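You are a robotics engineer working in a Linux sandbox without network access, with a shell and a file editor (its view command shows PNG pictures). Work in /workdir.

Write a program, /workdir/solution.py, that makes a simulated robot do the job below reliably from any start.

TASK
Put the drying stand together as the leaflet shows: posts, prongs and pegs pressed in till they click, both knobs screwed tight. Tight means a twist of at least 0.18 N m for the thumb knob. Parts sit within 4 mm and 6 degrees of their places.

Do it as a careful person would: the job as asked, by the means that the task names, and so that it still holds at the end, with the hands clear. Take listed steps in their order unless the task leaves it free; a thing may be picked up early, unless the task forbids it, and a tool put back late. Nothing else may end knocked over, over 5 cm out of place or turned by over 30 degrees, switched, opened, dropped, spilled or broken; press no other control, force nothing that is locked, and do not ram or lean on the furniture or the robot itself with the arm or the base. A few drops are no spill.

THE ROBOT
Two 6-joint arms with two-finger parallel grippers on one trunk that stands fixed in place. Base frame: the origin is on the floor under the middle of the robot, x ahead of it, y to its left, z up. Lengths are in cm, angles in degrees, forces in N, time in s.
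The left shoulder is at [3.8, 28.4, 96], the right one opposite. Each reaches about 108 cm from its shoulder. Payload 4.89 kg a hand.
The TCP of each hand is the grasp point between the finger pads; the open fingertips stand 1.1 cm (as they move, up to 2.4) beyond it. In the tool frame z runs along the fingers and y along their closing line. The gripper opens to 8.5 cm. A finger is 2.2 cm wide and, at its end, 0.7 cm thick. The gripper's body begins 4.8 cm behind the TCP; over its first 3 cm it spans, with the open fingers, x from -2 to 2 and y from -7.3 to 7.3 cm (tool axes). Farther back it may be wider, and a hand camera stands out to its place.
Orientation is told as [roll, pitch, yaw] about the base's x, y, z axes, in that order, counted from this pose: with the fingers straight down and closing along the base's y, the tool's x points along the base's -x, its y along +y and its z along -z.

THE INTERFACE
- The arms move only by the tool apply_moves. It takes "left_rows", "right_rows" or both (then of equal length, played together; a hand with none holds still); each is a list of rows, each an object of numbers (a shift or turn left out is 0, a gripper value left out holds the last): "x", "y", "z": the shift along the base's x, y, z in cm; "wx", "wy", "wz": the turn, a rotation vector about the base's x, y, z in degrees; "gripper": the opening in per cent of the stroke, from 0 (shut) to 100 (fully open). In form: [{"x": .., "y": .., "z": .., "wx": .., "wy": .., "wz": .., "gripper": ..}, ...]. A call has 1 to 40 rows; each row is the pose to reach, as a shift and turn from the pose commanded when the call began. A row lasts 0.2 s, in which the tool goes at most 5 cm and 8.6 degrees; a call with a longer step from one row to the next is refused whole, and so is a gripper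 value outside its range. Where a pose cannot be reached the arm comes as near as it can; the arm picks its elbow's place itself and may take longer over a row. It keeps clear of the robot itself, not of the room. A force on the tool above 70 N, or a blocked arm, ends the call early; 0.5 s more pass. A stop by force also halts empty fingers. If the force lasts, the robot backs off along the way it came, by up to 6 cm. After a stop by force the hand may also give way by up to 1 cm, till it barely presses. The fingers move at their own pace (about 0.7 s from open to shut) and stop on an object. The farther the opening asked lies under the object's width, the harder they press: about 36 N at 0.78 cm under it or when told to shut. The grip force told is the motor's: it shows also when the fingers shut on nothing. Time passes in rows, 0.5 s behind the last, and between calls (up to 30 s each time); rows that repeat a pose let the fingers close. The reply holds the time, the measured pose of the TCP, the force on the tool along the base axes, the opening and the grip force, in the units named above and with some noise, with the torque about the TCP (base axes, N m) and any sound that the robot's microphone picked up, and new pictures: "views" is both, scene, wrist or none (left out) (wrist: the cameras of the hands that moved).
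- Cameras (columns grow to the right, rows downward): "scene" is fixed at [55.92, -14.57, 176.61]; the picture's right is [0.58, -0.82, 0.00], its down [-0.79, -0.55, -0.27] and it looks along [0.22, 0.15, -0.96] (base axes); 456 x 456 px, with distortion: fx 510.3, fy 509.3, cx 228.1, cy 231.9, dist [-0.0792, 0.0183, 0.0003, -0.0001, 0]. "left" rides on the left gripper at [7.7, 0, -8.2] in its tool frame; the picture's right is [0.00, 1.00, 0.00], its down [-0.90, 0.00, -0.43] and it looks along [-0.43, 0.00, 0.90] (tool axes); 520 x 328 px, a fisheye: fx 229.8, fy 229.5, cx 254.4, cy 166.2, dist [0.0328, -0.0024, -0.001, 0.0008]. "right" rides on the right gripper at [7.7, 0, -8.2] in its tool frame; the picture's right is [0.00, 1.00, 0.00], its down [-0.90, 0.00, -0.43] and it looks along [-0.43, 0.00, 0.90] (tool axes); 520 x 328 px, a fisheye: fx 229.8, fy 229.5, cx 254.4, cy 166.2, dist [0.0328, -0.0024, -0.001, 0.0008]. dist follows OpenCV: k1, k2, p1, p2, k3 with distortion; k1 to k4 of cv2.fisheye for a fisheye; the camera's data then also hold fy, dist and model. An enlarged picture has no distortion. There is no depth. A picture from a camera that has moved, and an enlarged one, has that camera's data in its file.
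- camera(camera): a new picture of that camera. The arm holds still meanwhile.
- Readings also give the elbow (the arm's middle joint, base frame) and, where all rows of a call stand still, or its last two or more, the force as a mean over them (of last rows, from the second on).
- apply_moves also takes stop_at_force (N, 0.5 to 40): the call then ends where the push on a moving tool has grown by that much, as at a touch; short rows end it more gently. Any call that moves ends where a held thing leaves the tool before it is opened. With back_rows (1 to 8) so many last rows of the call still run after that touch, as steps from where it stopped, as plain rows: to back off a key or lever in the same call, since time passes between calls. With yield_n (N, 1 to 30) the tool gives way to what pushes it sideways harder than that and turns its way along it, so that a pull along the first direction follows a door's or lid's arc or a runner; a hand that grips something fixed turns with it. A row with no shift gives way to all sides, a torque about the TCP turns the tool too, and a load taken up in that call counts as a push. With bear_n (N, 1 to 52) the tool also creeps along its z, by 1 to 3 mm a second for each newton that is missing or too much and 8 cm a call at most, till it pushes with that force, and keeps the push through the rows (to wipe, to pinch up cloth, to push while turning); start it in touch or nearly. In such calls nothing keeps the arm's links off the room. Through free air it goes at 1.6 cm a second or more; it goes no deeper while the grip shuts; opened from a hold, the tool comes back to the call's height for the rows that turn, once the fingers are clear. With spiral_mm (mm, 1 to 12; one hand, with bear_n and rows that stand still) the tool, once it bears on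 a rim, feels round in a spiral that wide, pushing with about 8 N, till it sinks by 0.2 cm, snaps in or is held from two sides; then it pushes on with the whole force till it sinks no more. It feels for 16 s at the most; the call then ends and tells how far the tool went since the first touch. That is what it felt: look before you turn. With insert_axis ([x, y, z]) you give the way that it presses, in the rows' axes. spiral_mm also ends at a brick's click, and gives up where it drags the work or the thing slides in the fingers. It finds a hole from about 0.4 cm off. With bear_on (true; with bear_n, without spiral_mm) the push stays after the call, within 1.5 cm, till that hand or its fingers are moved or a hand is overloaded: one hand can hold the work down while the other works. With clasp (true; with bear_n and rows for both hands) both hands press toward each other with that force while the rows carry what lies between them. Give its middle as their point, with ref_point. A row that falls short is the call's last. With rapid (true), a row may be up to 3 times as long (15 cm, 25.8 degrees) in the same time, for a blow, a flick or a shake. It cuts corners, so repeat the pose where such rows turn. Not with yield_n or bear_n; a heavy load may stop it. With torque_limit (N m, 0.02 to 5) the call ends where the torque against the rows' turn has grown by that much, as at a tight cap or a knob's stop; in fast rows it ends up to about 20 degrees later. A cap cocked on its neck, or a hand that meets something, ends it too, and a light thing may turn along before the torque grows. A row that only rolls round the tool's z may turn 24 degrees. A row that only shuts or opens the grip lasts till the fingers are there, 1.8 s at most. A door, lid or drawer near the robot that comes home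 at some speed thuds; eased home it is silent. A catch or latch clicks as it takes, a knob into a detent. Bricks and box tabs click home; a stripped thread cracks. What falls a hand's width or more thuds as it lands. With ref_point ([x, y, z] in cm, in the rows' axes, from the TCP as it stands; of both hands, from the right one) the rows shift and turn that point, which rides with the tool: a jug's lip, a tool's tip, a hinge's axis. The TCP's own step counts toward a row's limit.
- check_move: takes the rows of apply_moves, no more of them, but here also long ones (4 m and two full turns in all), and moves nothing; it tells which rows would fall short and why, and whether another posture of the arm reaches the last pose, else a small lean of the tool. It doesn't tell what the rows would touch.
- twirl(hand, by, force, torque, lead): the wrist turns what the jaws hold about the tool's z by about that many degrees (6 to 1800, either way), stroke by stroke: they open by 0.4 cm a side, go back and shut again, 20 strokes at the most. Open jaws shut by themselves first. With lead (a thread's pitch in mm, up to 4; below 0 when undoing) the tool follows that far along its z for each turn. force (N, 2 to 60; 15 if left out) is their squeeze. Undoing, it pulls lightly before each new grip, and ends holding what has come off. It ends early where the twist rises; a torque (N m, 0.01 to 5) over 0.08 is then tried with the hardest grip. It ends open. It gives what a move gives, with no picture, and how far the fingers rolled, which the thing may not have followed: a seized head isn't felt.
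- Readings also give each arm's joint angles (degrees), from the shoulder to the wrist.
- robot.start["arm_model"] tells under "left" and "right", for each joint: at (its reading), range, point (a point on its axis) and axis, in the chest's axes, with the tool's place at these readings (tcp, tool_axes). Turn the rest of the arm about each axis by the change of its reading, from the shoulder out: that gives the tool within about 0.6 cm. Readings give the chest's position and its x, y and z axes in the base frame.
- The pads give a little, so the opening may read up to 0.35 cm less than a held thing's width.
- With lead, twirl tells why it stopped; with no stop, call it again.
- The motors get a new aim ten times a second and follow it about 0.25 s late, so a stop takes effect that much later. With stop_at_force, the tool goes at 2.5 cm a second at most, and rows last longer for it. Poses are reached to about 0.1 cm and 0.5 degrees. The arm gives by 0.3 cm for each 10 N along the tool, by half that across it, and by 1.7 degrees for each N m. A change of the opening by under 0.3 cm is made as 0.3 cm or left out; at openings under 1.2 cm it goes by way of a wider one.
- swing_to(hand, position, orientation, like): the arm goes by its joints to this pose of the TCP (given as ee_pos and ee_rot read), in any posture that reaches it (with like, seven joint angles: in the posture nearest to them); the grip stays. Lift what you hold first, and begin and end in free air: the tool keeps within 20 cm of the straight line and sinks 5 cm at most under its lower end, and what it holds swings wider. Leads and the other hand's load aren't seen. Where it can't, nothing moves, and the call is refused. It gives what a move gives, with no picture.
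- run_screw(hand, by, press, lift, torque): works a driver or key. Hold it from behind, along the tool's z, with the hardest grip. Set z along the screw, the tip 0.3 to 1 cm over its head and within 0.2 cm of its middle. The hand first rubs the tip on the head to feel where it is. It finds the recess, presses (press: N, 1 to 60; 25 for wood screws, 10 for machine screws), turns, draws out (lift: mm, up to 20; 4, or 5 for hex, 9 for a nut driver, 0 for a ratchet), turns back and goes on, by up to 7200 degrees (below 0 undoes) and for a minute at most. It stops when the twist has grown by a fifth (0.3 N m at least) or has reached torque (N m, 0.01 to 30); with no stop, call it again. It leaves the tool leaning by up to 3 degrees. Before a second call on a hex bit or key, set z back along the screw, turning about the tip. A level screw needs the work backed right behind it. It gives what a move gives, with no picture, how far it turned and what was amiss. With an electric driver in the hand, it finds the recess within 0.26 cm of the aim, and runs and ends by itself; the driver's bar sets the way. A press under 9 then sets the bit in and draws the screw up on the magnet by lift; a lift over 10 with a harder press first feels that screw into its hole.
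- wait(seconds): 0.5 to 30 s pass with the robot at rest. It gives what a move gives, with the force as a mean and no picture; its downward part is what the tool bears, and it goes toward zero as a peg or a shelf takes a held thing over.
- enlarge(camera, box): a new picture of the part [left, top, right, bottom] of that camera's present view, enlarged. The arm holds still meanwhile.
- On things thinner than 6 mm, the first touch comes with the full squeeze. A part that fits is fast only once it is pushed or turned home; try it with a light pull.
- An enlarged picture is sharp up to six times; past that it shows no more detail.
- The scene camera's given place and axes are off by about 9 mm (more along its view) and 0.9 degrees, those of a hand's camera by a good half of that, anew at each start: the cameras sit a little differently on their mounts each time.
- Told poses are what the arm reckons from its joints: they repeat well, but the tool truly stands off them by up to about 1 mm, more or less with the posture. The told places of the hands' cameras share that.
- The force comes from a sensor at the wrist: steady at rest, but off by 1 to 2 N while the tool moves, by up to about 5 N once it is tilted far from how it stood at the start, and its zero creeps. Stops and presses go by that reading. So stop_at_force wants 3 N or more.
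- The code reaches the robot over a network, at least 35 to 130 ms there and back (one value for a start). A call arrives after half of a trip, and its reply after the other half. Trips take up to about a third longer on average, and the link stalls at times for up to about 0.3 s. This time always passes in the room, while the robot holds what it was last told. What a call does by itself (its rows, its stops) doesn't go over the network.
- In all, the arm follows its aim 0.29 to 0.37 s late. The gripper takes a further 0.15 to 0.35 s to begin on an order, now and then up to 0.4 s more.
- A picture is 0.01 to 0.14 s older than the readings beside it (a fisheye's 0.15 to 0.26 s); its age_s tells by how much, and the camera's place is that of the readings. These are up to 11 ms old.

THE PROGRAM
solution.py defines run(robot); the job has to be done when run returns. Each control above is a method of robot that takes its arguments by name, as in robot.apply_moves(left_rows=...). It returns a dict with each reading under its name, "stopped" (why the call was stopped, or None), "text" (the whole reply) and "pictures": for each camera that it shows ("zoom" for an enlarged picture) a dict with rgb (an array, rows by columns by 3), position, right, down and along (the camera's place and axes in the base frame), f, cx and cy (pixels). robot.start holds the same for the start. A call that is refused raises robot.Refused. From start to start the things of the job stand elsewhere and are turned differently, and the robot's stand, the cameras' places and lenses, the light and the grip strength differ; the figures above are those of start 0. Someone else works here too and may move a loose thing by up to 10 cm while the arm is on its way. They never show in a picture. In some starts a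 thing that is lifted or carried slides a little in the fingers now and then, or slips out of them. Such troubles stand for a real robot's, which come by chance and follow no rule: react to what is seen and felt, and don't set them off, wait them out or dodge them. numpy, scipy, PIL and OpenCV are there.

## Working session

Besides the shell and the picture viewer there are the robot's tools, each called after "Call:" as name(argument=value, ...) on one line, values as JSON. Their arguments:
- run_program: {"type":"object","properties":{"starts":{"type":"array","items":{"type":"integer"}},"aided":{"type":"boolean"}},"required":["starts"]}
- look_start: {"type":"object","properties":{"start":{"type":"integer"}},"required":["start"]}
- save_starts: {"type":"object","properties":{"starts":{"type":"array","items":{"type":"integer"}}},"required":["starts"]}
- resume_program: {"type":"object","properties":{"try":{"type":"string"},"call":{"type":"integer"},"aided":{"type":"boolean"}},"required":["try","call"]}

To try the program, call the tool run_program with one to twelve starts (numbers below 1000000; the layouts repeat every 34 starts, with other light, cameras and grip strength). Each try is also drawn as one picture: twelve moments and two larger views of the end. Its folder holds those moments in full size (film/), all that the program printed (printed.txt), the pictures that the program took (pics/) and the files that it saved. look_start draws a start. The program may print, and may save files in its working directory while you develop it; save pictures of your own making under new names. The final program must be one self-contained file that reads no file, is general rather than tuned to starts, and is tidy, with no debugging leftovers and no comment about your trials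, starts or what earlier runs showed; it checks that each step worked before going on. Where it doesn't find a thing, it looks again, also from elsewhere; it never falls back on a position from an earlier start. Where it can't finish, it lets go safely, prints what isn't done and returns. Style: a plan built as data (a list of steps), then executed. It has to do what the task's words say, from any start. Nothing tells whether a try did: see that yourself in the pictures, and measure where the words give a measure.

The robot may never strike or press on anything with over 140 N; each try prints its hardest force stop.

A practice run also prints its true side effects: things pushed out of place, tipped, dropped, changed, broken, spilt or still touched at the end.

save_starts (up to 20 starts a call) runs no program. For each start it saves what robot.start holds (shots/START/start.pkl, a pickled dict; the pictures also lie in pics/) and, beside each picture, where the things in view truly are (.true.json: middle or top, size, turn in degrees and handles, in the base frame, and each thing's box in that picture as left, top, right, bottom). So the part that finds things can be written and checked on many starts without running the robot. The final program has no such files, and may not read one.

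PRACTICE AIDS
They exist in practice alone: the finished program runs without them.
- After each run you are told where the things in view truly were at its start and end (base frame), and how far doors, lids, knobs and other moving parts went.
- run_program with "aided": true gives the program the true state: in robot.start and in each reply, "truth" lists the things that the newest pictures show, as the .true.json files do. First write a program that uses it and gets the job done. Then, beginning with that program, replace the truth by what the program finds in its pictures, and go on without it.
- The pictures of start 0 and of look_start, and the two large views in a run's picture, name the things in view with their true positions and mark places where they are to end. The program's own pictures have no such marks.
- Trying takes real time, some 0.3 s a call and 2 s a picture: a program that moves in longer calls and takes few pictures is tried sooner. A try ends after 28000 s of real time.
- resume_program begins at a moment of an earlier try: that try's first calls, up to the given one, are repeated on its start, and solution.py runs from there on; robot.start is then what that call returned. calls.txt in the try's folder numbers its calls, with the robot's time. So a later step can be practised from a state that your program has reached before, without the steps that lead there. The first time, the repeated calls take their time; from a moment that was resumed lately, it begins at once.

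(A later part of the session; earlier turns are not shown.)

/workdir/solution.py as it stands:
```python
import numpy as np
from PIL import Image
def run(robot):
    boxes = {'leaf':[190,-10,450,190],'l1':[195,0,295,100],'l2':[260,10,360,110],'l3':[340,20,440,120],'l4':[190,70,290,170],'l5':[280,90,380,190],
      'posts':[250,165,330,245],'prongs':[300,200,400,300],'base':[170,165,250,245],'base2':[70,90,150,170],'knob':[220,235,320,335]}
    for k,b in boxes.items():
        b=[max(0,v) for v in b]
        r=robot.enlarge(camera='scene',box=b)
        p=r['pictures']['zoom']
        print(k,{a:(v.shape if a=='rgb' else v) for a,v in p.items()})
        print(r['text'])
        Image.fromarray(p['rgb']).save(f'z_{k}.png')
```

View /workdir/pics/leaf.png

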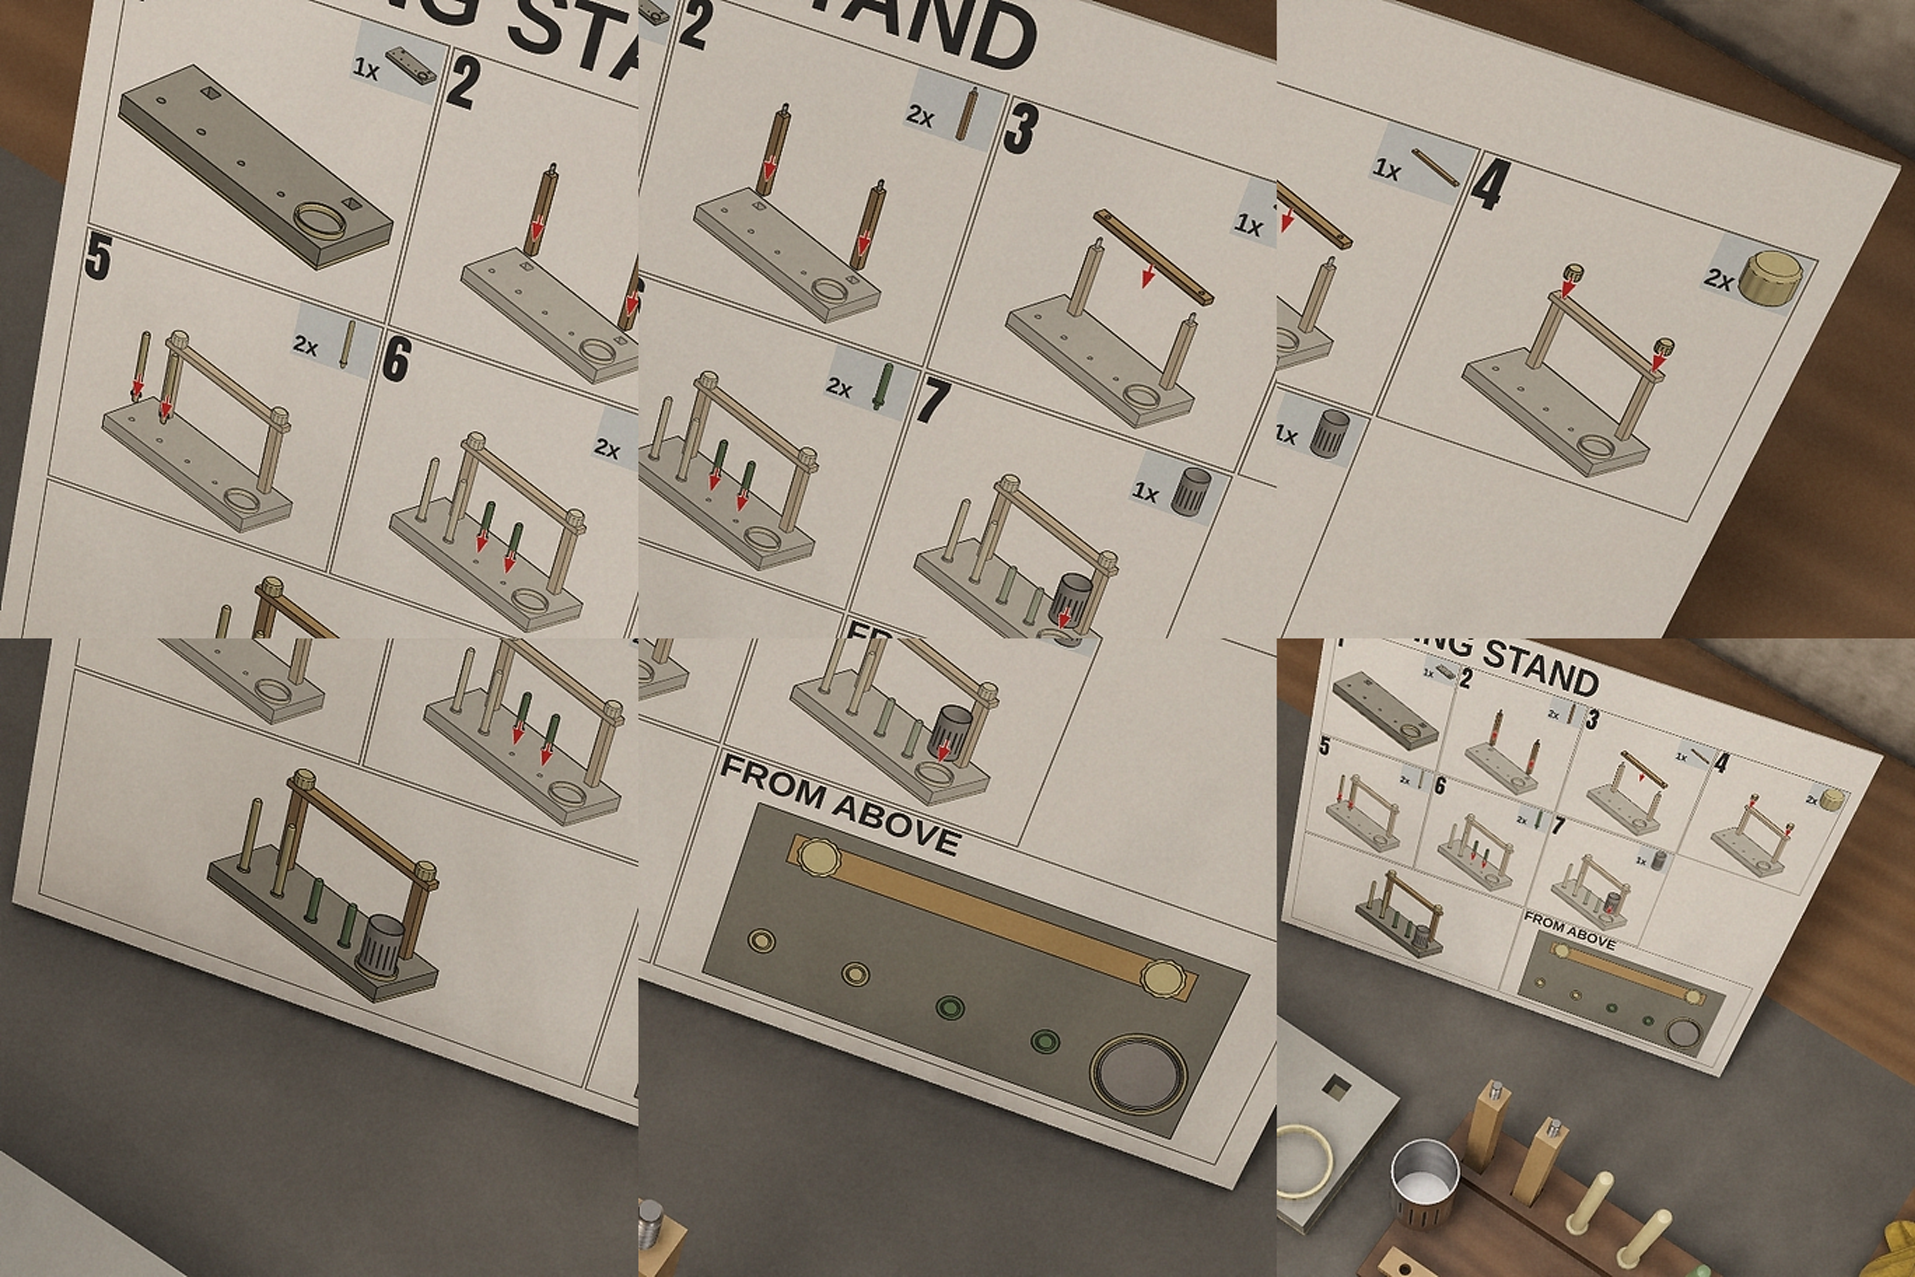

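View /workdir/pics/parts.png

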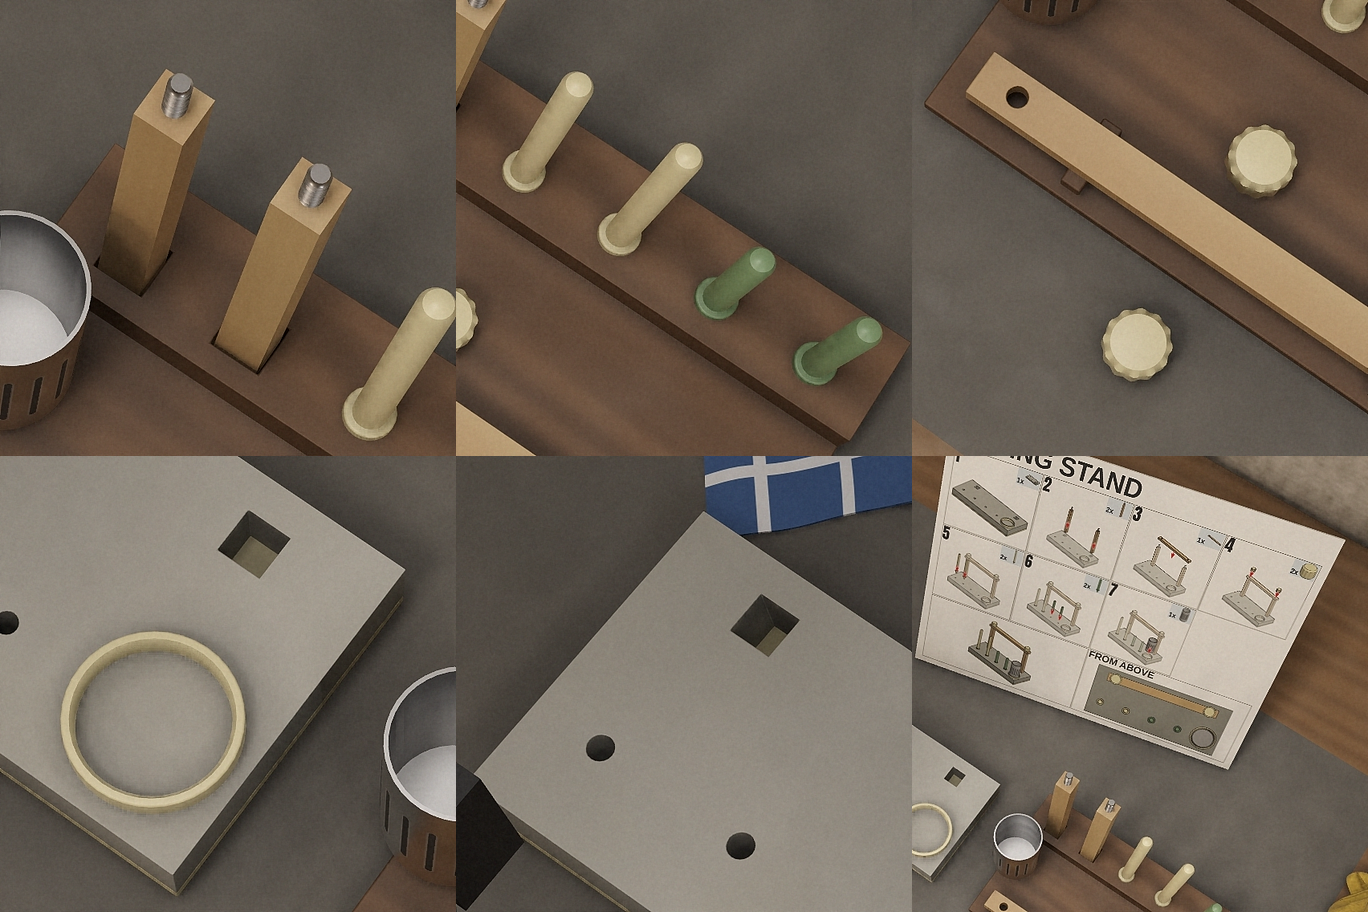

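```bash
cd /workdir; python3 - <<'EOF'
import json,pickle
for i in range(24):
    t=json.load(open(f'/workdir/shots/{i}/pics/000_scene.true.json'))
    d=pickle.load(open(f'/workdir/shots/{i}/start.pkl','rb'))
    print(i,'cam',d['pictures']['scene']['position'] if 'pictures' in d else d['scene']['position'],'L',d['left_ee_pos'],'R',d['right_ee_pos'], d['chest position'], len(t['things']))
    print('   ',' | '.join(f"{x['name'].split()[-1]} {x['centre']} {x.get('yaw','')}"+(f" tilt{x['tilt']}" if x.get('tilt') else '') for x in t['things'] if x['name'] not in ('bottle prong',)))
print(json.load(open(f'/workdir/shots/1/pics/000_scene.true.json')))
print(d.keys())
EOF
python3 -c "
import cv2,numpy as np
ims=[cv2.imread(f'shots/{i}/pics/000_scene.png') for i in range(12,24)]
g=np.vstack([np.hstack(ims[r*4:r*4+4]) for r in range(3)])
cv2.imwrite('pics/grid2.png',g)
"
```

```text
0 cam [ 55.92 -14.57 176.61] L [62.61, 19.24, 103.11] R [55.41, -32.69, 105.31] [-0.0, -0.0, 96.01] 11
    base [81.4, 21.4, 76.1] -91.0 | rail [76.2, -16.5, 76.4] -90.0 | holder [82.3, -2.0, 79.2] 1.0 | post [87.7, -4.0, 84.3] -90.0 | knob [70.6, -14.7, 75.0] -93.0 | post [87.7, -9.0, 84.3] -90.0 | knob [80.2, -14.7, 75.8] 178.0 | peg [87.7, -24.0, 79.8] -180.0 | peg [87.7, -29.0, 79.8] -180.0
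1 cam [ 30.93  27.3  164.18] L [69.49, 30.79, 100.34] R [64.91, -38.44, 104.8] [-0.0, 0.0, 96.0] 14
    base [81.2, 21.5, 76.1] -89.0 | rail [76.2, -16.5, 76.4] -90.0 | holder [81.3, -6.5, 79.2] 180.0 | post [87.7, -4.0, 84.3] -90.0 | knob [81.7, -16.2, 75.8] -160.0 | post [87.7, -9.0, 84.3] -90.0 | knob [65.6, -12.8, 75.0] 133.0 | peg [87.7, -24.0, 79.8] 180.0 | peg [87.7, -29.0, 79.8] 180.0 | board [82.5, -16.5, 75.3] -90.0 | towel [99.6, 48.2, 75.7]  | t-shirt [98.5, -45.8, 77.2] 
2 cam [ 61.82  11.9  173.81] L [54.2, 14.42, 104.76] R [54.46, -30.38, 105.6] [0.01, 0.01, 95.98] 11
    base [80.6, 18.7, 76.1] 7.0 | rail [76.2, -16.5, 76.4] -90.0 | holder [81.3, -6.5, 79.2] 180.0 | post [87.7, -4.0, 84.3] -90.0 | knob [69.7, -17.3, 75.0] 67.0 | post [87.7, -9.0, 84.3] -90.0 | knob [82.9, -17.0, 75.8] 115.0 | peg [87.7, -24.0, 79.8] 180.0 | peg [87.7, -29.0, 79.8] 180.0
3 cam [ 54.97   2.87 174.13] L [59.86, 26.07, 108.23] R [61.25, -23.02, 109.69] [-0.01, 0.01, 96.0] 11
    base [81.3, 27.8, 76.1] -91.0 | rail [76.2, -6.5, 76.4] -90.0 | holder [81.3, 3.5, 79.2] 180.0 | post [87.7, 6.0, 84.3] -90.0 | knob [65.3, -5.2, 75.0] -4.0 | post [87.7, 1.0, 84.3] -90.0 | knob [69.2, -10.8, 75.0] 60.0 | peg [87.7, -14.0, 79.8] 180.0 | peg [87.7, -19.0, 79.8] 180.0
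4 cam [ 63.36   3.3  180.84] L [68.62, 33.12, 106.97] R [65.09, -18.08, 100.04] [0.0, 0.0, 95.99] 13
    base [76.3, 39.6, 76.1] 103.0 | rail [70.9, -11.6, 74.6] -98.0 | holder [74.9, 10.4, 79.2] -78.0 | post [87.7, 11.0, 84.3] -90.0 | knob [78.1, -11.5, 75.8] -165.0 | post [87.7, 6.0, 84.3] -90.0 | knob [83.2, -1.6, 75.8] 143.0 | peg [87.7, -9.0, 79.8] 180.0 | peg [87.7, -14.0, 79.8] 180.0 | board [82.5, -1.5, 75.3] -90.0 | t-shirt [98.5, -30.8, 77.2] 
5 cam [ 58.66  13.59 177.5 ] L [61.64, 19.86, 105.05] R [60.43, -26.9, 103.6] [-0.01, 0.01, 96.0] 12
    base [80.5, 26.5, 76.1] -173.0 | rail [76.2, -11.5, 76.4] -90.0 | holder [81.3, -1.5, 79.2] 180.0 | post [87.7, 1.0, 84.3] -90.0 | knob [69.3, -20.9, 75.0] 28.0 | post [87.7, -4.0, 84.3] -90.0 | knob [68.5, -8.7, 75.0] 163.0 | peg [87.7, -19.0, 79.8] 180.0 | peg [87.7, -24.0, 79.8] 180.0 | board [82.5, -11.5, 75.3] -90.0
6 cam [ 65.04 -79.31 176.71] L [59.57, 26.39, 100.65] R [51.51, -22.07, 105.98] [0.01, 0.01, 96.0] 11
    base [81.6, 27.0, 76.1] 3.0 | rail [76.2, -11.5, 76.4] -90.0 | holder [81.3, -1.5, 79.2] 180.0 | post [87.7, 1.0, 84.3] -90.0 | knob [71.3, -18.9, 75.0] 46.0 | post [87.7, -4.0, 84.3] -90.0 | knob [80.3, -13.6, 75.8] -105.0 | peg [87.7, -19.0, 79.8] 180.0 | peg [87.7, -24.0, 79.8] 180.0
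7 cam [ 61.91  -3.98 173.83] L [54.75, 12.15, 104.73] R [49.49, -26.32, 109.92] [0.01, -0.01, 96.02] 11
    base [79.9, 13.9, 76.1] -176.0 | rail [76.2, -21.5, 76.4] -90.0 | holder [81.3, -11.5, 79.2] 180.0 | post [87.7, -9.0, 84.3] -90.0 | knob [64.4, -23.0, 75.0] -5.0 | post [87.7, -14.0, 84.3] -90.0 | knob [81.7, -33.5, 75.8] 180.0 | peg [87.7, -29.0, 79.8] 180.0 | peg [87.7, -34.0, 79.8] 180.0
8 cam [ 55.79  13.97 178.77] L [62.8, 22.7, 105.03] R [52.45, -19.76, 104.54] [-0.0, 0.01, 96.0] 12
    base [83.2, 25.5, 76.1] -91.0 | rail [75.3, -23.3, 76.1] -93.0 tilt6 | holder [82.4, -2.5, 79.2] 79.0 | post [87.7, 1.0, 84.3] -90.0 | knob [83.3, -13.5, 75.8] -65.0 | post [87.7, -4.0, 84.3] -90.0 | knob [81.7, -23.5, 75.8] 180.0 | peg [87.7, -19.0, 79.8] 180.0 | peg [87.7, -24.0, 79.8] 180.0 | board [82.5, -11.5, 75.3] -90.0
9 cam [ 63.12   2.64 177.04] L [52.61, 19.33, 101.63] R [67.25, -31.98, 103.39] [-0.01, 0.01, 96.01] 13
    base [77.1, 26.5, 76.1] -82.0 | rail [70.8, -15.4, 75.1] 103.0 tilt6 | holder [81.3, -1.5, 79.2] 180.0 | post [87.7, 1.0, 84.3] -90.0 | knob [79.6, -14.4, 75.8] -17.0 | post [87.7, -4.0, 84.3] -90.0 | knob [82.5, -8.0, 75.8] 98.0 | peg [87.7, -19.0, 79.8] 180.0 | peg [87.7, -24.0, 79.8] 180.0 | board [82.5, -11.5, 75.3] -90.0 | t-shirt [98.5, -40.8, 77.2] 
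10 cam [ 60.43  13.69 179.32] L [54.86, 11.47, 100.72] R [52.91, -36.08, 108.29] [0.01, 0.04, 96.01] 11
    base [87.8, 14.3, 76.1] -90.0 | rail [75.1, -21.6, 75.0] 102.0 tilt26 | holder [86.3, -11.5, 79.2] -180.0 | post [92.7, -9.0, 84.3] -90.0 | knob [83.1, -20.9, 75.8] -107.0 | post [92.7, -14.0, 84.3] -90.0 | knob [84.0, -34.6, 75.8] -91.0 | peg [92.7, -29.0, 79.8] -180.0 | peg [92.7, -34.0, 79.8] -180.0
11 cam [ 51.1   14.12 174.36] L [54.42, 13.42, 105.06] R [64.32, -43.04, 109.15] [-0.0, -0.01, 95.99] 11
    base [81.4, 16.0, 76.1] -93.0 | rail [76.2, -21.5, 76.4] -90.0 | holder [81.3, -11.5, 79.2] 180.0 | post [87.7, -9.0, 84.3] -90.0 | knob [80.7, -18.2, 75.8] 175.0 | post [87.7, -14.0, 84.3] -90.0 | knob [69.1, -23.4, 75.0] -44.0 | peg [87.7, -29.0, 79.8] 180.0 | peg [87.7, -34.0, 79.8] 180.0
12 cam [ 69.03  42.13 175.51] L [58.23, 26.87, 106.16] R [60.28, -24.83, 109.55] [-0.0, -0.01, 96.02] 11
    base [81.9, 29.6, 76.1] -98.0 | rail [67.2, -10.1, 74.6] 88.0 | holder [81.3, 3.5, 79.2] 180.0 | post [87.7, 6.0, 84.3] -90.0 | knob [72.1, -19.7, 75.0] -7.0 | post [87.7, 1.0, 84.3] -90.0 | knob [83.7, -21.5, 75.8] -75.0 | peg [87.7, -14.0, 79.8] 180.0 | peg [87.7, -19.0, 79.8] 180.0
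13 cam [ 40.43  -9.89 205.5 ] L [64.75, 32.53, 104.38] R [67.65, -29.57, 102.79] [0.01, -0.01, 95.99] 13
    base [76.1, 28.9, 76.1] -94.0 | rail [71.9, -13.9, 75.1] -86.0 tilt90 | holder [81.3, -1.5, 79.2] 180.0 | post [87.7, 1.0, 84.3] -90.0 | knob [82.5, -7.3, 75.8] -77.0 | post [87.7, -4.0, 84.3] -90.0 | knob [80.8, -21.8, 75.8] -153.0 | peg [87.7, -19.0, 79.8] 180.0 | peg [87.7, -24.0, 79.8] 180.0 | board [82.5, -11.5, 75.3] -90.0 | t-shirt [98.5, -40.8, 77.2] 
14 cam [ 48.19  18.93 172.99] L [50.6, 24.09, 108.69] R [58.54, -15.85, 106.43] [-0.0, -0.01, 95.99] 12
    base [75.3, 34.5, 76.1] -69.0 | rail [76.2, -1.5, 76.4] -90.0 | holder [81.3, 8.5, 79.2] 180.0 | post [87.7, 11.0, 84.3] -90.0 | knob [68.9, 0.7, 75.0] -92.0 | post [87.7, 6.0, 84.3] -90.0 | knob [81.7, -13.5, 75.8] 180.0 | peg [87.7, -9.0, 79.8] 180.0 | peg [87.7, -14.0, 79.8] 180.0 | board [82.5, -1.5, 75.3] -90.0
15 cam [ 72.78 -28.42 172.41] L [53.79, 15.97, 104.29] R [49.76, -25.8, 103.32] [-0.01, -0.0, 95.99] 11
    base [87.6, 14.0, 76.1] -94.0 | rail [81.2, -21.5, 76.4] -90.0 | holder [86.3, -11.5, 79.2] 180.0 | post [92.7, -9.0, 84.3] -90.0 | knob [73.8, -29.4, 75.0] -75.0 | post [92.7, -14.0, 84.3] -90.0 | knob [88.2, -17.9, 75.8] -18.0 | peg [92.7, -29.0, 79.8] 180.0 | peg [92.7, -34.0, 79.8] 180.0
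16 cam [ 47.17   5.54 172.37] L [70.93, 32.29, 99.61] R [65.52, -25.79, 105.62] [-0.02, 0.01, 95.97] 13
    base [79.1, 24.9, 76.1] -87.0 | rail [76.2, -11.5, 76.4] -90.0 | holder [81.3, -1.5, 79.2] 180.0 | post [87.7, 1.0, 84.3] -90.0 | knob [70.0, -8.6, 75.0] 105.0 | post [87.7, -4.0, 84.3] -90.0 | knob [68.8, -18.9, 75.0] 52.0 | peg [87.7, -19.0, 79.8] 180.0 | peg [87.7, -24.0, 79.8] 180.0 | board [82.5, -11.5, 75.3] -90.0 | towel [99.6, 53.2, 75.7] 
17 cam [ 56.42   8.   180.18] L [70.66, 32.82, 103.45] R [53.72, -16.04, 109.97] [0.02, 0.01, 95.99] 11
    base [76.3, 37.7, 76.1] 105.0 | rail [70.7, -13.7, 74.6] -83.0 | holder [80.3, 9.7, 79.2] -163.0 | post [87.7, 11.0, 84.3] -90.0 | knob [77.5, -15.5, 75.8] -18.0 | post [87.7, 6.0, 84.3] -90.0 | knob [82.8, -17.6, 75.6] 119.0 tilt31 | peg [87.7, -9.0, 79.8] 180.0 | peg [87.7, -14.0, 79.8] 180.0
18 cam [ 61.6   -2.09 175.36] L [65.25, 32.76, 99.18] R [52.63, -19.16, 106.85] [-0.01, 0.01, 96.0] 11
    base [79.3, 27.7, 76.1] 89.0 | rail [76.2, -11.5, 76.4] -90.0 | holder [81.3, -1.5, 79.2] 180.0 | post [87.7, 1.0, 84.3] -90.0 | knob [82.8, -9.0, 75.8] 16.0 | post [87.7, -4.0, 84.3] -90.0 | knob [69.2, -6.1, 75.0] -65.0 | peg [87.7, -19.0, 79.8] 180.0 | peg [87.7, -24.0, 79.8] 180.0
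19 cam [ 58.83   2.02 180.1 ] L [71.03, 36.63, 99.12] R [54.44, -28.8, 99.79] [0.01, -0.0, 95.98] 12
    base [77.2, 30.4, 76.1] -80.0 | rail [76.2, -6.5, 76.4] -90.0 | holder [81.3, 3.5, 79.2] 180.0 | post [87.7, 6.0, 84.3] -90.0 | knob [68.9, -14.5, 75.0] 154.0 | post [87.7, 1.0, 84.3] -90.0 | knob [81.6, -20.2, 75.8] 101.0 | peg [87.7, -14.0, 79.8] 180.0 | peg [87.7, -19.0, 79.8] 180.0 | towel [99.5, 58.3, 75.7] 
20 cam [ 50.38  10.53 173.04] L [58.46, 19.7, 106.04] R [64.54, -32.39, 106.35] [-0.0, -0.0, 96.0] 12
    base [83.4, 23.4, 76.1] -89.0 | rail [76.2, -11.5, 76.4] -90.0 | holder [81.3, -1.5, 79.2] 180.0 | post [87.7, 1.0, 84.3] -90.0 | knob [69.2, -13.7, 75.0] 20.0 | post [87.7, -4.0, 84.3] -90.0 | knob [81.0, -7.5, 75.8] 104.0 | peg [87.7, -19.0, 79.8] 180.0 | peg [87.7, -24.0, 79.8] 180.0 | board [82.5, -11.5, 75.3] -90.0
21 cam [ 46.88   8.57 176.23] L [65.13, 35.62, 105.23] R [64.66, -25.21, 99.49] [0.01, 0.01, 96.01] 13
    base [83.5, 30.0, 76.1] -90.0 | rail [76.2, -6.5, 76.4] -90.0 | holder [82.1, 8.3, 79.2] -85.0 | post [87.7, 6.0, 84.3] -90.0 | knob [71.2, -7.4, 75.0] -104.0 | post [87.7, 1.0, 84.3] -90.0 | knob [65.5, -6.7, 75.0] 25.0 | peg [87.7, -14.0, 79.8] 180.0 | peg [87.7, -19.0, 79.8] 180.0 | board [82.5, -6.5, 75.3] -90.0 | t-shirt [98.5, -35.8, 77.2] 
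22 cam [ 55.44 -36.44 175.42] L [55.38, 8.7, 103.57] R [58.9, -46.56, 106.99] [-0.0, -0.0, 96.01] 11
    base [80.8, 7.4, 76.1] -2.0 | rail [72.0, -32.3, 75.2] -111.0 tilt6 | holder [76.7, -6.9, 79.2] 16.0 | post [87.7, -9.0, 84.3] -90.0 | knob [82.1, -23.2, 75.8] -87.0 | post [87.7, -14.0, 84.3] -90.0 | knob [83.3, -35.9, 75.8] 115.0 | peg [87.7, -29.0, 79.8] -180.0 | peg [87.7, -34.0, 79.8] -180.0
23 cam [ 55.52   9.08 175.51] L [52.39, 19.97, 107.86] R [68.25, -32.39, 101.25] [0.0, 0.01, 96.0] 13
    base [81.0, 23.4, 76.1] -85.0 | rail [70.0, -9.9, 75.0] 103.0 tilt6 | holder [81.3, -1.5, 79.2] 180.0 | post [87.7, 1.0, 84.3] -90.0 | knob [79.9, -13.1, 75.8] -15.0 | post [87.7, -4.0, 84.3] -90.0 | knob [71.4, -27.8, 75.0] 6.0 | peg [87.7, -19.0, 79.8] 180.0 | peg [87.7, -24.0, 79.8] 180.0 | board [82.5, -11.5, 75.3] -90.0 | t-shirt [98.5, -40.8, 77.2] 
{'time_s': 0.0, 'things': [{'name': 'drying stand base', 'centre': [81.2, 21.5, 76.1], 'size': [34.0, 14.0, 4.3], 'yaw': -89.0, 'tilt': 0, 'foot_top_z': [74.0, 78.3], 'box': [31, 262, 178, 403]}, {'name': 'cloth rail', 'centre': [76.2, -16.5, 76.4], 'size': [28.0, 2.2, 1.2], 'yaw': -90.0, 'tilt': 0, 'foot_top_z': [75.8, 77.0], 'box': [194, 220, 283, 285]}, {'name': 'chopstick holder', 'centre': [81.3, -6.5, 79.2], 'size': [5.4, 5.4, 8.8], 'yaw': 180.0, 'tilt': 0, 'foot_top_z': [74.8, 83.6], 'box': [183, 233, 207, 271]}, {'name': 'wooden post', 'centre': [87.7, -4.0, 84.3], 'size': [1.8, 1.8, 19.0], 'yaw': -90.0, 'tilt': 0, 'foot_top_z': [74.8, 93.8], 'box': [161, 201, 178, 252]}, {'name': 'thumb knob', 'centre': [81.7, -16.2, 75.8], 'size': [3.0, 2.9, 2.0], 'yaw': -160.0, 'tilt': 0, 'foot_top_z': [74.8, 76.8], 'box': [219, 234, 232, 246]}, {'name': 'wooden post', 'centre': [87.7, -9.0, 84.3], 'size': [1.8, 1.8, 19.0], 'yaw':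 -90.0, 'tilt': 0, 'foot_top_z': [74.8, 93.8], 'box': [179, 191, 194, 238]}, {'name': 'thumb knob', 'centre': [65.6, -12.8, 75.0], 'size': [3.0, 2.9, 2.0], 'yaw': 133.0, 'tilt': 0, 'foot_top_z': [74.0, 76.0], 'box': [251, 283, 264, 297]}, {'name': 'bottle prong', 'centre': [87.7, -14.0, 82.6], 'size': [1.9, 1.9, 15.0], 'yaw': 180.0, 'tilt': 0, 'foot_top_z': [75.1, 90.1], 'box': [200, 192, 207, 231]}, {'name': 'bottle prong', 'centre': [87.7, -19.0, 82.6], 'size': [1.9, 1.9, 15.0], 'yaw': 180.0, 'tilt': 0, 'foot_top_z': [75.1, 90.1], 'box': [215, 182, 223, 222]}, {'name': 'glass peg', 'centre': [87.7, -24.0, 79.8], 'size': [1.9, 1.9, 9.5], 'yaw': 180.0, 'tilt': 0, 'foot_top_z': [75.1, 84.6], 'box': [230, 188, 237, 212]}, {'name': 'glass peg', 'centre': [87.7, -29.0, 79.8], 'size': [1.9, 1.9, 9.5], 'yaw': 180.0, 'tilt': 0, 'foot_top_z': [75.1, 84.6], 'box': [244, 179, 251, 204]}, {'name': 'parts board', 'centre': [82.5, -16.5, 75.3], 'size': [31.0, 17.0, 2.6], 'yaw': -90.0, 'tilt': 0, 'foot_top_z': [74.0, 76.6], 'box': [156, 191, 289, 295]}, {'name': 'tea towel', 'centre': [99.6, 48.2, 75.7], 'corners': [[103.5, 34.9, 75.4], [103.4, 61.0, 74.1], [96.3, 60.9, 75.1], [88.6, 39.0, 74.1]], 'top_z': 80.1, 'own_corners': [[103.4, 61.0, 74.1], [100.6, 51.7, 74.1], [88.6, 39.0, 74.1], [109.9, 42.6, 74.1]], 'lies_open': 0.3}, {'name': 'yellow t-shirt', 'centre': [98.5, -45.8, 77.2], 'corners': [[94.0, -55.7, 74.2], [108.3, -38.8, 74.4], [103.5, -35.8, 74.4], [86.7, -50.6, 74.8]], 'top_z': 85.2, 'own_corners': [[97.9, -37.9, 74.1], [98.8, -45.2, 74.1], [88.6, -50.7, 74.1], [106.1, -40.4, 74.1]], 'lies_open': 0.2, 'neck': [96.1, -54.2, 74.5], 'box': [226, 124, 303, 179]}]}
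dict_keys(['stopped', 'text', 'time', 'left_ee_pos', 'left_ee_rot', 'left_contact_force', 'left_ft_torque', 'left_finger_gap', 'left_grasp_force', 'left_joint angles', 'left_elbow', 'right_ee_pos', 'right_ee_rot', 'right_contact_force', 'right_ft_torque', 'right_finger_gap', 'right_grasp_force', 'right_joint angles', 'right_elbow', 'chest position', 'chest axes', 'pictures', 'arm_model'])
```

View /workdir/pics/grid2.png

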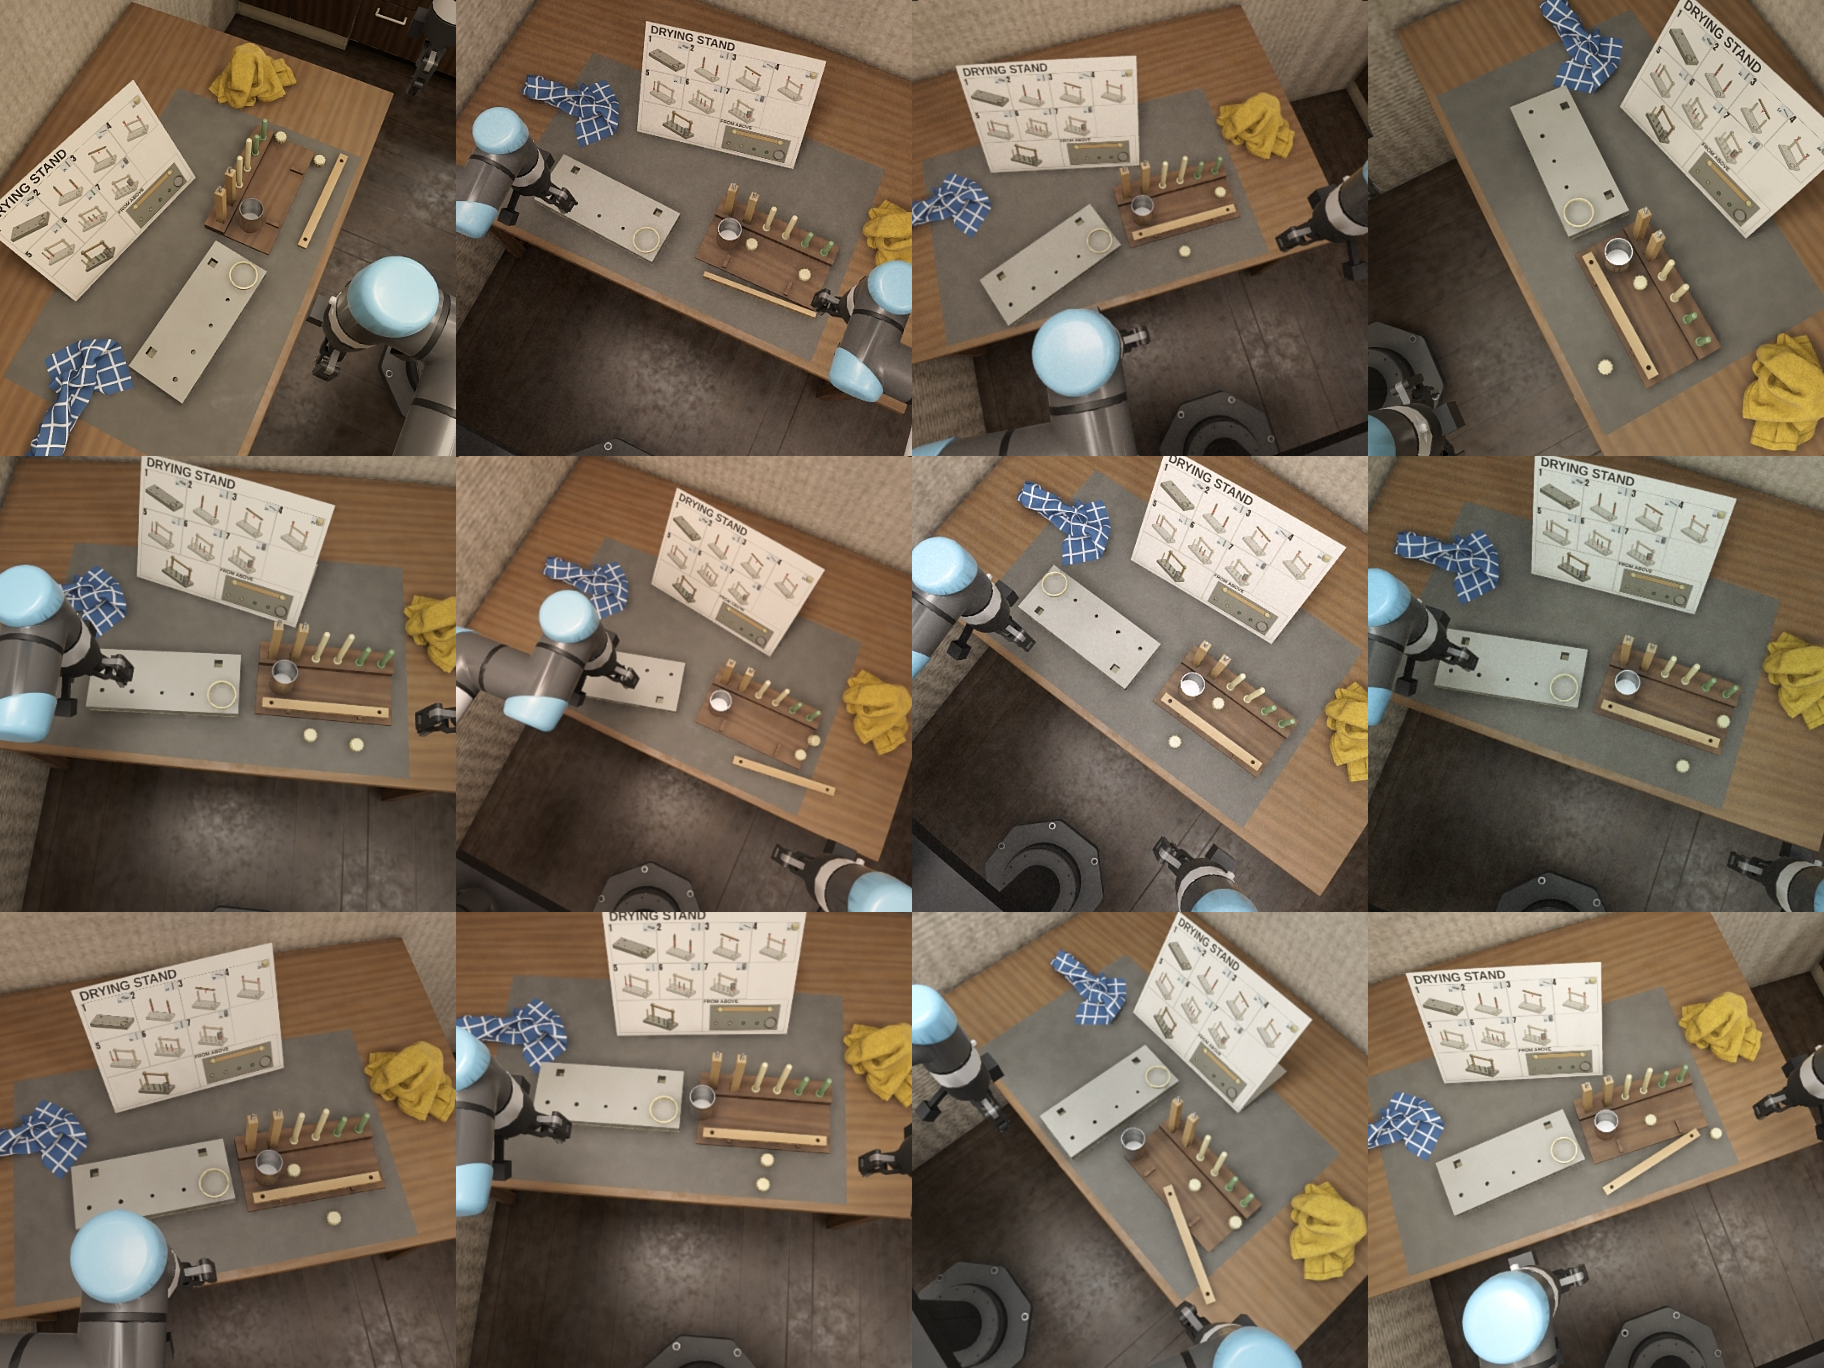

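```bash
mkdir -p /workdir/src /workdir/tools; cd /workdir
cat > src/exp_core.py <<'EOF'
import pickle, time
import numpy as np, cv2
from scipy.spatial.transform import Rotation as Rot
R0 = np.diag([-1., 1., -1.])
def rotv(v): return Rot.from_rotvec(np.radians(v)).as_matrix()
def tool(yaw=0, tilt=0):
    return rotv([0,0,yaw]) @ rotv([0,-tilt,0]) @ R0
class Exp:
    def __init__(s, robot):
        s.r = robot; s.last = robot.start; s.n = 0; s.log = []
    def pose(s, h):
        return np.array(s.last[h+'_ee_pos']), Rot.from_euler('xyz', s.last[h+'_ee_rot'], degrees=True).as_matrix() @ R0
    def call(s, name, **k):
        r = getattr(s.r, name)(**k)
        if 'left_ee_pos' in r or 'right_ee_pos' in r:
            s.last = {**s.last, **r}
        return r
    def rows(s, h, p, R, step=4.0, turn=7.0):
        p0, Ra = s.pose(h)
        d = np.array(p, float) - p0
        w = np.degrees(Rot.from_matrix(R @ Ra.T).as_rotvec())
        n = int(max(1, np.ceil(np.linalg.norm(d)/step), np.ceil(np.linalg.norm(w)/turn)))
        return [dict(zip(('x','y','z','wx','wy','wz'), map(float, np.r_[d, w]*(i+1)/n))) for i in range(n)]
    def move(s, h, p, R=None, grip=None, step=4.0, hold=1, show=False, **k):
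        if R is None: R = s.pose(h)[1]
        while True:
            rows = s.rows(h, p, R, step)
            if len(rows) + hold <= 40: break
            s.call('apply_moves', **{h+'_rows': rows[:30]})
        rows += [dict(rows[-1]) for _ in range(hold)]
        if grip is not None:
            for r in rows: r['gripper'] = grip
        r = s.call('apply_moves', **{h+'_rows': rows}, **k)
        if show or r['stopped']: s.show(h, r)
        return r
    def show(s, h, r):
        print(' | '.join(l for l in r['text'].split('\n') if not l.startswith(('right_' if h=='left' else 'left_', 'chest')) and 'elbow' not in l))
    def grip(s, h, g, show=True):
        r = s.call('apply_moves', **{h+'_rows': [{'gripper': g}]})
        if show: s.show(h, r)
        return r
    def pic(s, cam, tag, box=None):
        r = s.r.camera(camera=cam) if box is None else s.r.enlarge(camera=cam, box=[int(v) for v in box])
        p = r['pictures'][cam if box is None else 'zoom']
        s.log.append(dict(tag=tag, cam=cam, pic=p, box=box, truth=r.get('truth'), last={k: v for k, v in s.last.items() if k not in ('pictures','arm_model','truth')}))
        return p
    def save(s):
        pickle.dump(s.log, open('log.pkl', 'wb'))
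EOF
cat src/exp_core.py - > solution.py <<'EOF'
def run(robot):
    e = Exp(robot)
    r = e.move('right', [55,-45,110], tool(), show=True)
    print(r.keys())
    for i,(p,yaw,tilt) in enumerate([([80,21,97],0,0),([80,21,97],90,0),([80,24,97],-90,0),([85,10,101],0,20),([85,33,90],0,0),([80,30,92],150,0)]):
        e.move('left', p, tool(yaw,tilt), show=True, hold=2)
        e.pic('left', f'v{i}')
        if i in (0,4):
            e.pic('left', f'v{i}z', [154,66,354,266])
            e.pic('left', f'v{i}z2', [20,100,140,220])
            e.pic('scene', f's{i}')
    e.move('left', [70,20,100], tool(0,0), grip=0, hold=3)
    e.pic('left','closed')
    e.move('left', [75,10,112], tool(45,60), grip=100, show=True)
    e.pic('scene','side')
    e.pic('scene','sidez',[30,100,280,350])
    e.save()
EOF
```

```text
(no output)
```

Call:
run_program(starts=[0], aided=true)

```text
start 0: the program ran to its end; ended at 36 s after 24 calls; force stops 0; side effects: none; picture: runs/004_start0/film.png
truly, at the start (base frame, cm): drying stand base middle [81.4, 21.4, 76.1], turned -91.0 degrees; cloth rail middle [76.2, -16.5, 76.4], turned -90.0 degrees; chopstick holder middle [82.3, -2.0, 79.2], turned 1.0 degrees; wooden post middle [87.7, -4.0, 84.3], turned -90.0 degrees; thumb knob middle [70.6, -14.7, 75.0], turned -93.0 degrees; wooden post middle [87.7, -9.0, 84.3], turned -90.0 degrees; thumb knob middle [80.2, -14.7, 75.8], turned 178.0 degrees; bottle prong middle [87.7, -14.0, 82.6], turned 180.0 degrees; bottle prong middle [87.7, -19.0, 82.6], turned -180.0 degrees; glass peg middle [87.7, -24.0, 79.8], turned -180.0 degrees; glass peg middle [87.7, -29.0, 79.8], turned -180.0 degrees
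truly, at the end (base frame, cm): drying stand base middle [81.4, 21.4, 76.1], turned -91.0 degrees; cloth rail middle [76.2, -16.5, 76.4], turned -90.0 degrees; chopstick holder middle [82.3, -2.0, 79.2], turned 1.0 degrees; wooden post middle [87.7, -4.0, 84.3], turned -90.0 degrees; thumb knob middle [70.6, -14.7, 75.0], turned -93.0 degrees; wooden post middle [87.7, -9.0, 84.3], turned -90.0 degrees; thumb knob middle [80.2, -14.7, 75.8], turned 178.0 degrees; bottle prong middle [87.7, -14.0, 82.6], turned 180.0 degrees; bottle prong middle [87.7, -19.0, 82.6], turned -180.0 degrees; glass peg middle [87.7, -24.0, 79.8], turned -180.0 degrees; glass peg middle [87.7, -29.0, 79.8], turned -180.0 degrees
 left_contact_force: [-0.1, -0.6, -0.2] | left_mean force: [0.74, -0.48, -0.03] | left_ft_torque: [0.06, 0.0, 0.0] | left_finger_gap: 8.51 | left_grasp_force: 0.1 | left_joint angles: [5.8, 39.9, 0.0, 61.1, 100.9, 90.0, 5.8] | left joints allow a turn about the tool's z of: [180.0, -170.0]
time: 7.9 | left_ee_pos: [79.98, 20.99, 97.05] | left_ee_rot: [0.1, 0.0, 89.7] | left_contact_force: [0.5, -0.2, -0.1] | left_mean force: [0.4, -0.12, -0.14] | left_ft_torque: [0.02, 0.1, 0.01] | left_finger_gap: 8.51 | left_grasp_force: 0.1 | left_joint angles: [5.8, 39.9, 0.0, 60.9, 100.7, 90.0, 95.5] | left joints allow a turn about the tool's z of: [270.0, -80.0]
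time: 14.3 | left_ee_pos: [80.04, 23.99, 96.97] | left_ee_rot: [-0.3, -0.1, -89.6] | left_contact_force: [0.3, -0.5, -0.7] | left_mean force: [0.47, -0.46, -0.46] | left_ft_torque: [0.06, 0.07, -0.01] | left_finger_gap: 8.51 | left_grasp_force: 0.1 | left_joint angles: [3.5, 38.9, 0.0, 62.6, 101.3, 89.8, -86.1] | left joints allow a turn about the tool's z of: [80.0, -260.0]
time: 18.3 | left_ee_pos: [84.98, 9.97, 101.01] | left_ee_rot: [0.4, -19.9, -0.4] | left_contact_force: [0.4, -0.4, -0.8] | left_mean force: [0.51, -0.02, -0.68] | left_ft_torque: [0.05, 0.04, -0.01] | left_finger_gap: 8.51 | left_grasp_force: 0.1 | left_joint angles: [14.5, 42.1, 0.0, 58.2, 119.6, 95.1, 13.3] | left joints allow a turn about the tool's z of: [180.0, -160.0]
time: 20.9 | left_ee_pos: [85.01, 33.04, 90.0] | left_ee_rot: [-0.1, -0.1, 0.3] | left_contact_force: [0.1, 0.0, -0.1] | left_mean force: [0.05, 0.46, -0.2] | left_ft_torque: [0.02, 0.0, 0.0] | left_finger_gap: 8.51 | left_grasp_force: 0.0 | left_joint angles: [-3.3, 46.3, 0.0, 60.2, 106.7, 89.9, -3.0] | left joints allow a turn about the tool's z of: [170.0, -170.0]
time: 26.7 | left_ee_pos: [79.95, 29.97, 91.98] | left_ee_rot: [-0.2, 0.0, 150.0] | left_contact_force: [0.8, 0.1, -0.1] | left_mean force: [0.76, 0.0, 0.07] | left_ft_torque: [-0.04, 0.12, 0.01] | left_finger_gap: 8.51 | left_grasp_force: 0.0 | left_joint angles: [-1.0, 38.9, 0.0, 70.3, 109.3, 90.2, 149.0] | left joints allow a turn about the tool's z of: [320.0, -20.0]
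time: 35.7 | left_ee_pos: [74.95, 9.93, 112.0] | left_ee_rot: [0.0, -60.2, 44.9] | left_contact_force: [-1.2, -0.1, -1.0] | left_ft_torque: [0.12, -0.24, -0.2] | left_finger_gap: 8.51 | left_grasp_force: 0.0 | left_joint angles: [30.1, 33.9, 0.0, 73.0, 131.0, 147.0, 61.8] | left joints allow a turn about the tool's z of: [160.0, -110.0]
```

```bash
cd /workdir; head -30 runs/004_start0/printed.txt | cut -c1-700 | head -3; cat > tools/sheet.py <<'EOF'
import sys,pickle,cv2,numpy as np
def sheet(ims,cols,out,scale=1.0,labels=None):
    H=max(i.shape[0] for i in ims);W=max(i.shape[1] for i in ims)
    rows=(len(ims)+cols-1)//cols
    S=np.zeros((rows*H,cols*W,3),np.uint8)
    for k,i in enumerate(ims):
        r,c=divmod(k,cols);S[r*H:r*H+i.shape[0],c*W:c*W+i.shape[1]]=i
        if labels: cv2.putText(S,str(labels[k]),(c*W+3,r*H+14),0,0.5,(255,0,255),1)
    if scale!=1: S=cv2.resize(S,None,fx=scale,fy=scale,interpolation=cv2.INTER_AREA if scale<1 else cv2.INTER_CUBIC)
    cv2.imwrite(out,S[...,::-1])
if __name__=='__main__':
    L=pickle.load(open(sys.argv[1]+'/log.pkl','rb'))
    cols=int(sys.argv[2]); sc=float(sys.argv[3]); tags=sys.argv[4:]
    L=[l for l in L if not tags or l['tag'] in tags]
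    sheet([l['pic']['rgb'] for l in L],cols,'/workdir/pics/sheet.png',sc,[l['tag'] for l in L])
EOF
python3 tools/sheet.py runs/004_start0 4 0.9; python3 -c "
import pickle
L=pickle.load(open('runs/004_start0/log.pkl','rb'))
for l in L[:3]: print(l['tag'],{k:(v if k!='rgb' else v.shape) for k,v in l['pic'].items()})
"
```

```text
time: 1.7 | right_ee_pos: [54.97, -45.01, 110.0] | right_ee_rot: [0.1, 0.0, 0.0] | right_contact_force: [0.0, 0.3, -0.1] | right_ft_torque: [-0.04, 0.0, 0.0] | right_finger_gap: 8.51 | right_grasp_force: 0.1 | right_joint angles: [-19.4, -2.4, 0.0, 98.6, 96.2, 89.9, -19.4] | right joints allow a turn about the tool's z of: [190.0, -150.0]
dict_keys(['stopped', 'text', 'time', 'left_ee_pos', 'left_ee_rot', 'left_contact_force', 'left_ft_torque', 'left_finger_gap', 'left_grasp_force', 'left_joint angles', 'left_elbow', 'right_ee_pos', 'right_ee_rot', 'right_contact_force', 'right_ft_torque', 'right_finger_gap', 'right_grasp_force', 'right_joint angles', 'right_elbow', "right joints allow a turn about the tool's z of", 'chest position', 'chest axes', 'truth', 'pictures'])
time: 3.8 | left_ee_pos: [79.98, 21.04, 96.95] | left_ee_rot: [0.0, 0.1, 0.0] | left_contact_force: [-0.1, -0.6, -0.2] | left_mean force: [0.74, -0.48, -0.03] | left_ft_torque: [0.06, 0.0, 0.0] | left_finger_gap: 8.51 | left_grasp_force: 0.1 | left_joint angles: [5.8, 39.9, 0.0, 61.1, 100.9, 90.0, 5.8] | left joints allow a turn about the tool's z of: [180.0, -170.0]
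v0 {'position': array([ 72.36,  21.02, 105.18]), 'right': array([ 1.8e-03,  1.0e+00, -9.0e-04]), 'down': array([ 0.9026, -0.0013,  0.4306]), 'along': array([ 0.4306, -0.0016, -0.9026]), 'f': 229.8, 'cx': 254.4, 'cy': 166.2, 'fy': 229.5, 'dist': array([ 0.0328, -0.0024, -0.001 ,  0.0008]), 'model': 'fisheye', 'age_s': 0.198, 'rgb': (328, 520, 3)}
v0z {'position': array([ 72.35,  21.01, 105.18]), 'right': array([ 1.7e-03,  1.0e+00, -9.0e-04]), 'down': array([ 0.9025, -0.0012,  0.4308]), 'along': array([ 0.4308, -0.0016, -0.9025]), 'f': 526.9, 'cx': 261.2, 'cy': 260.4, 'age_s': 0.212, 'rgb': (520, 520, 3)}
v0z2 {'position': array([ 72.35,  21.01, 105.18]), 'right': array([ 1.6e-03,  1.0e+00, -9.0e-04]), 'down': array([ 0.9024, -0.0011,  0.4309]), 'along': array([ 0.4309, -0.0015, -0.9024]), 'f': 493.3, 'cx': 785.6, 'cy': 282.0, 'age_s': 0.225, 'rgb': (520, 520, 3)}
```

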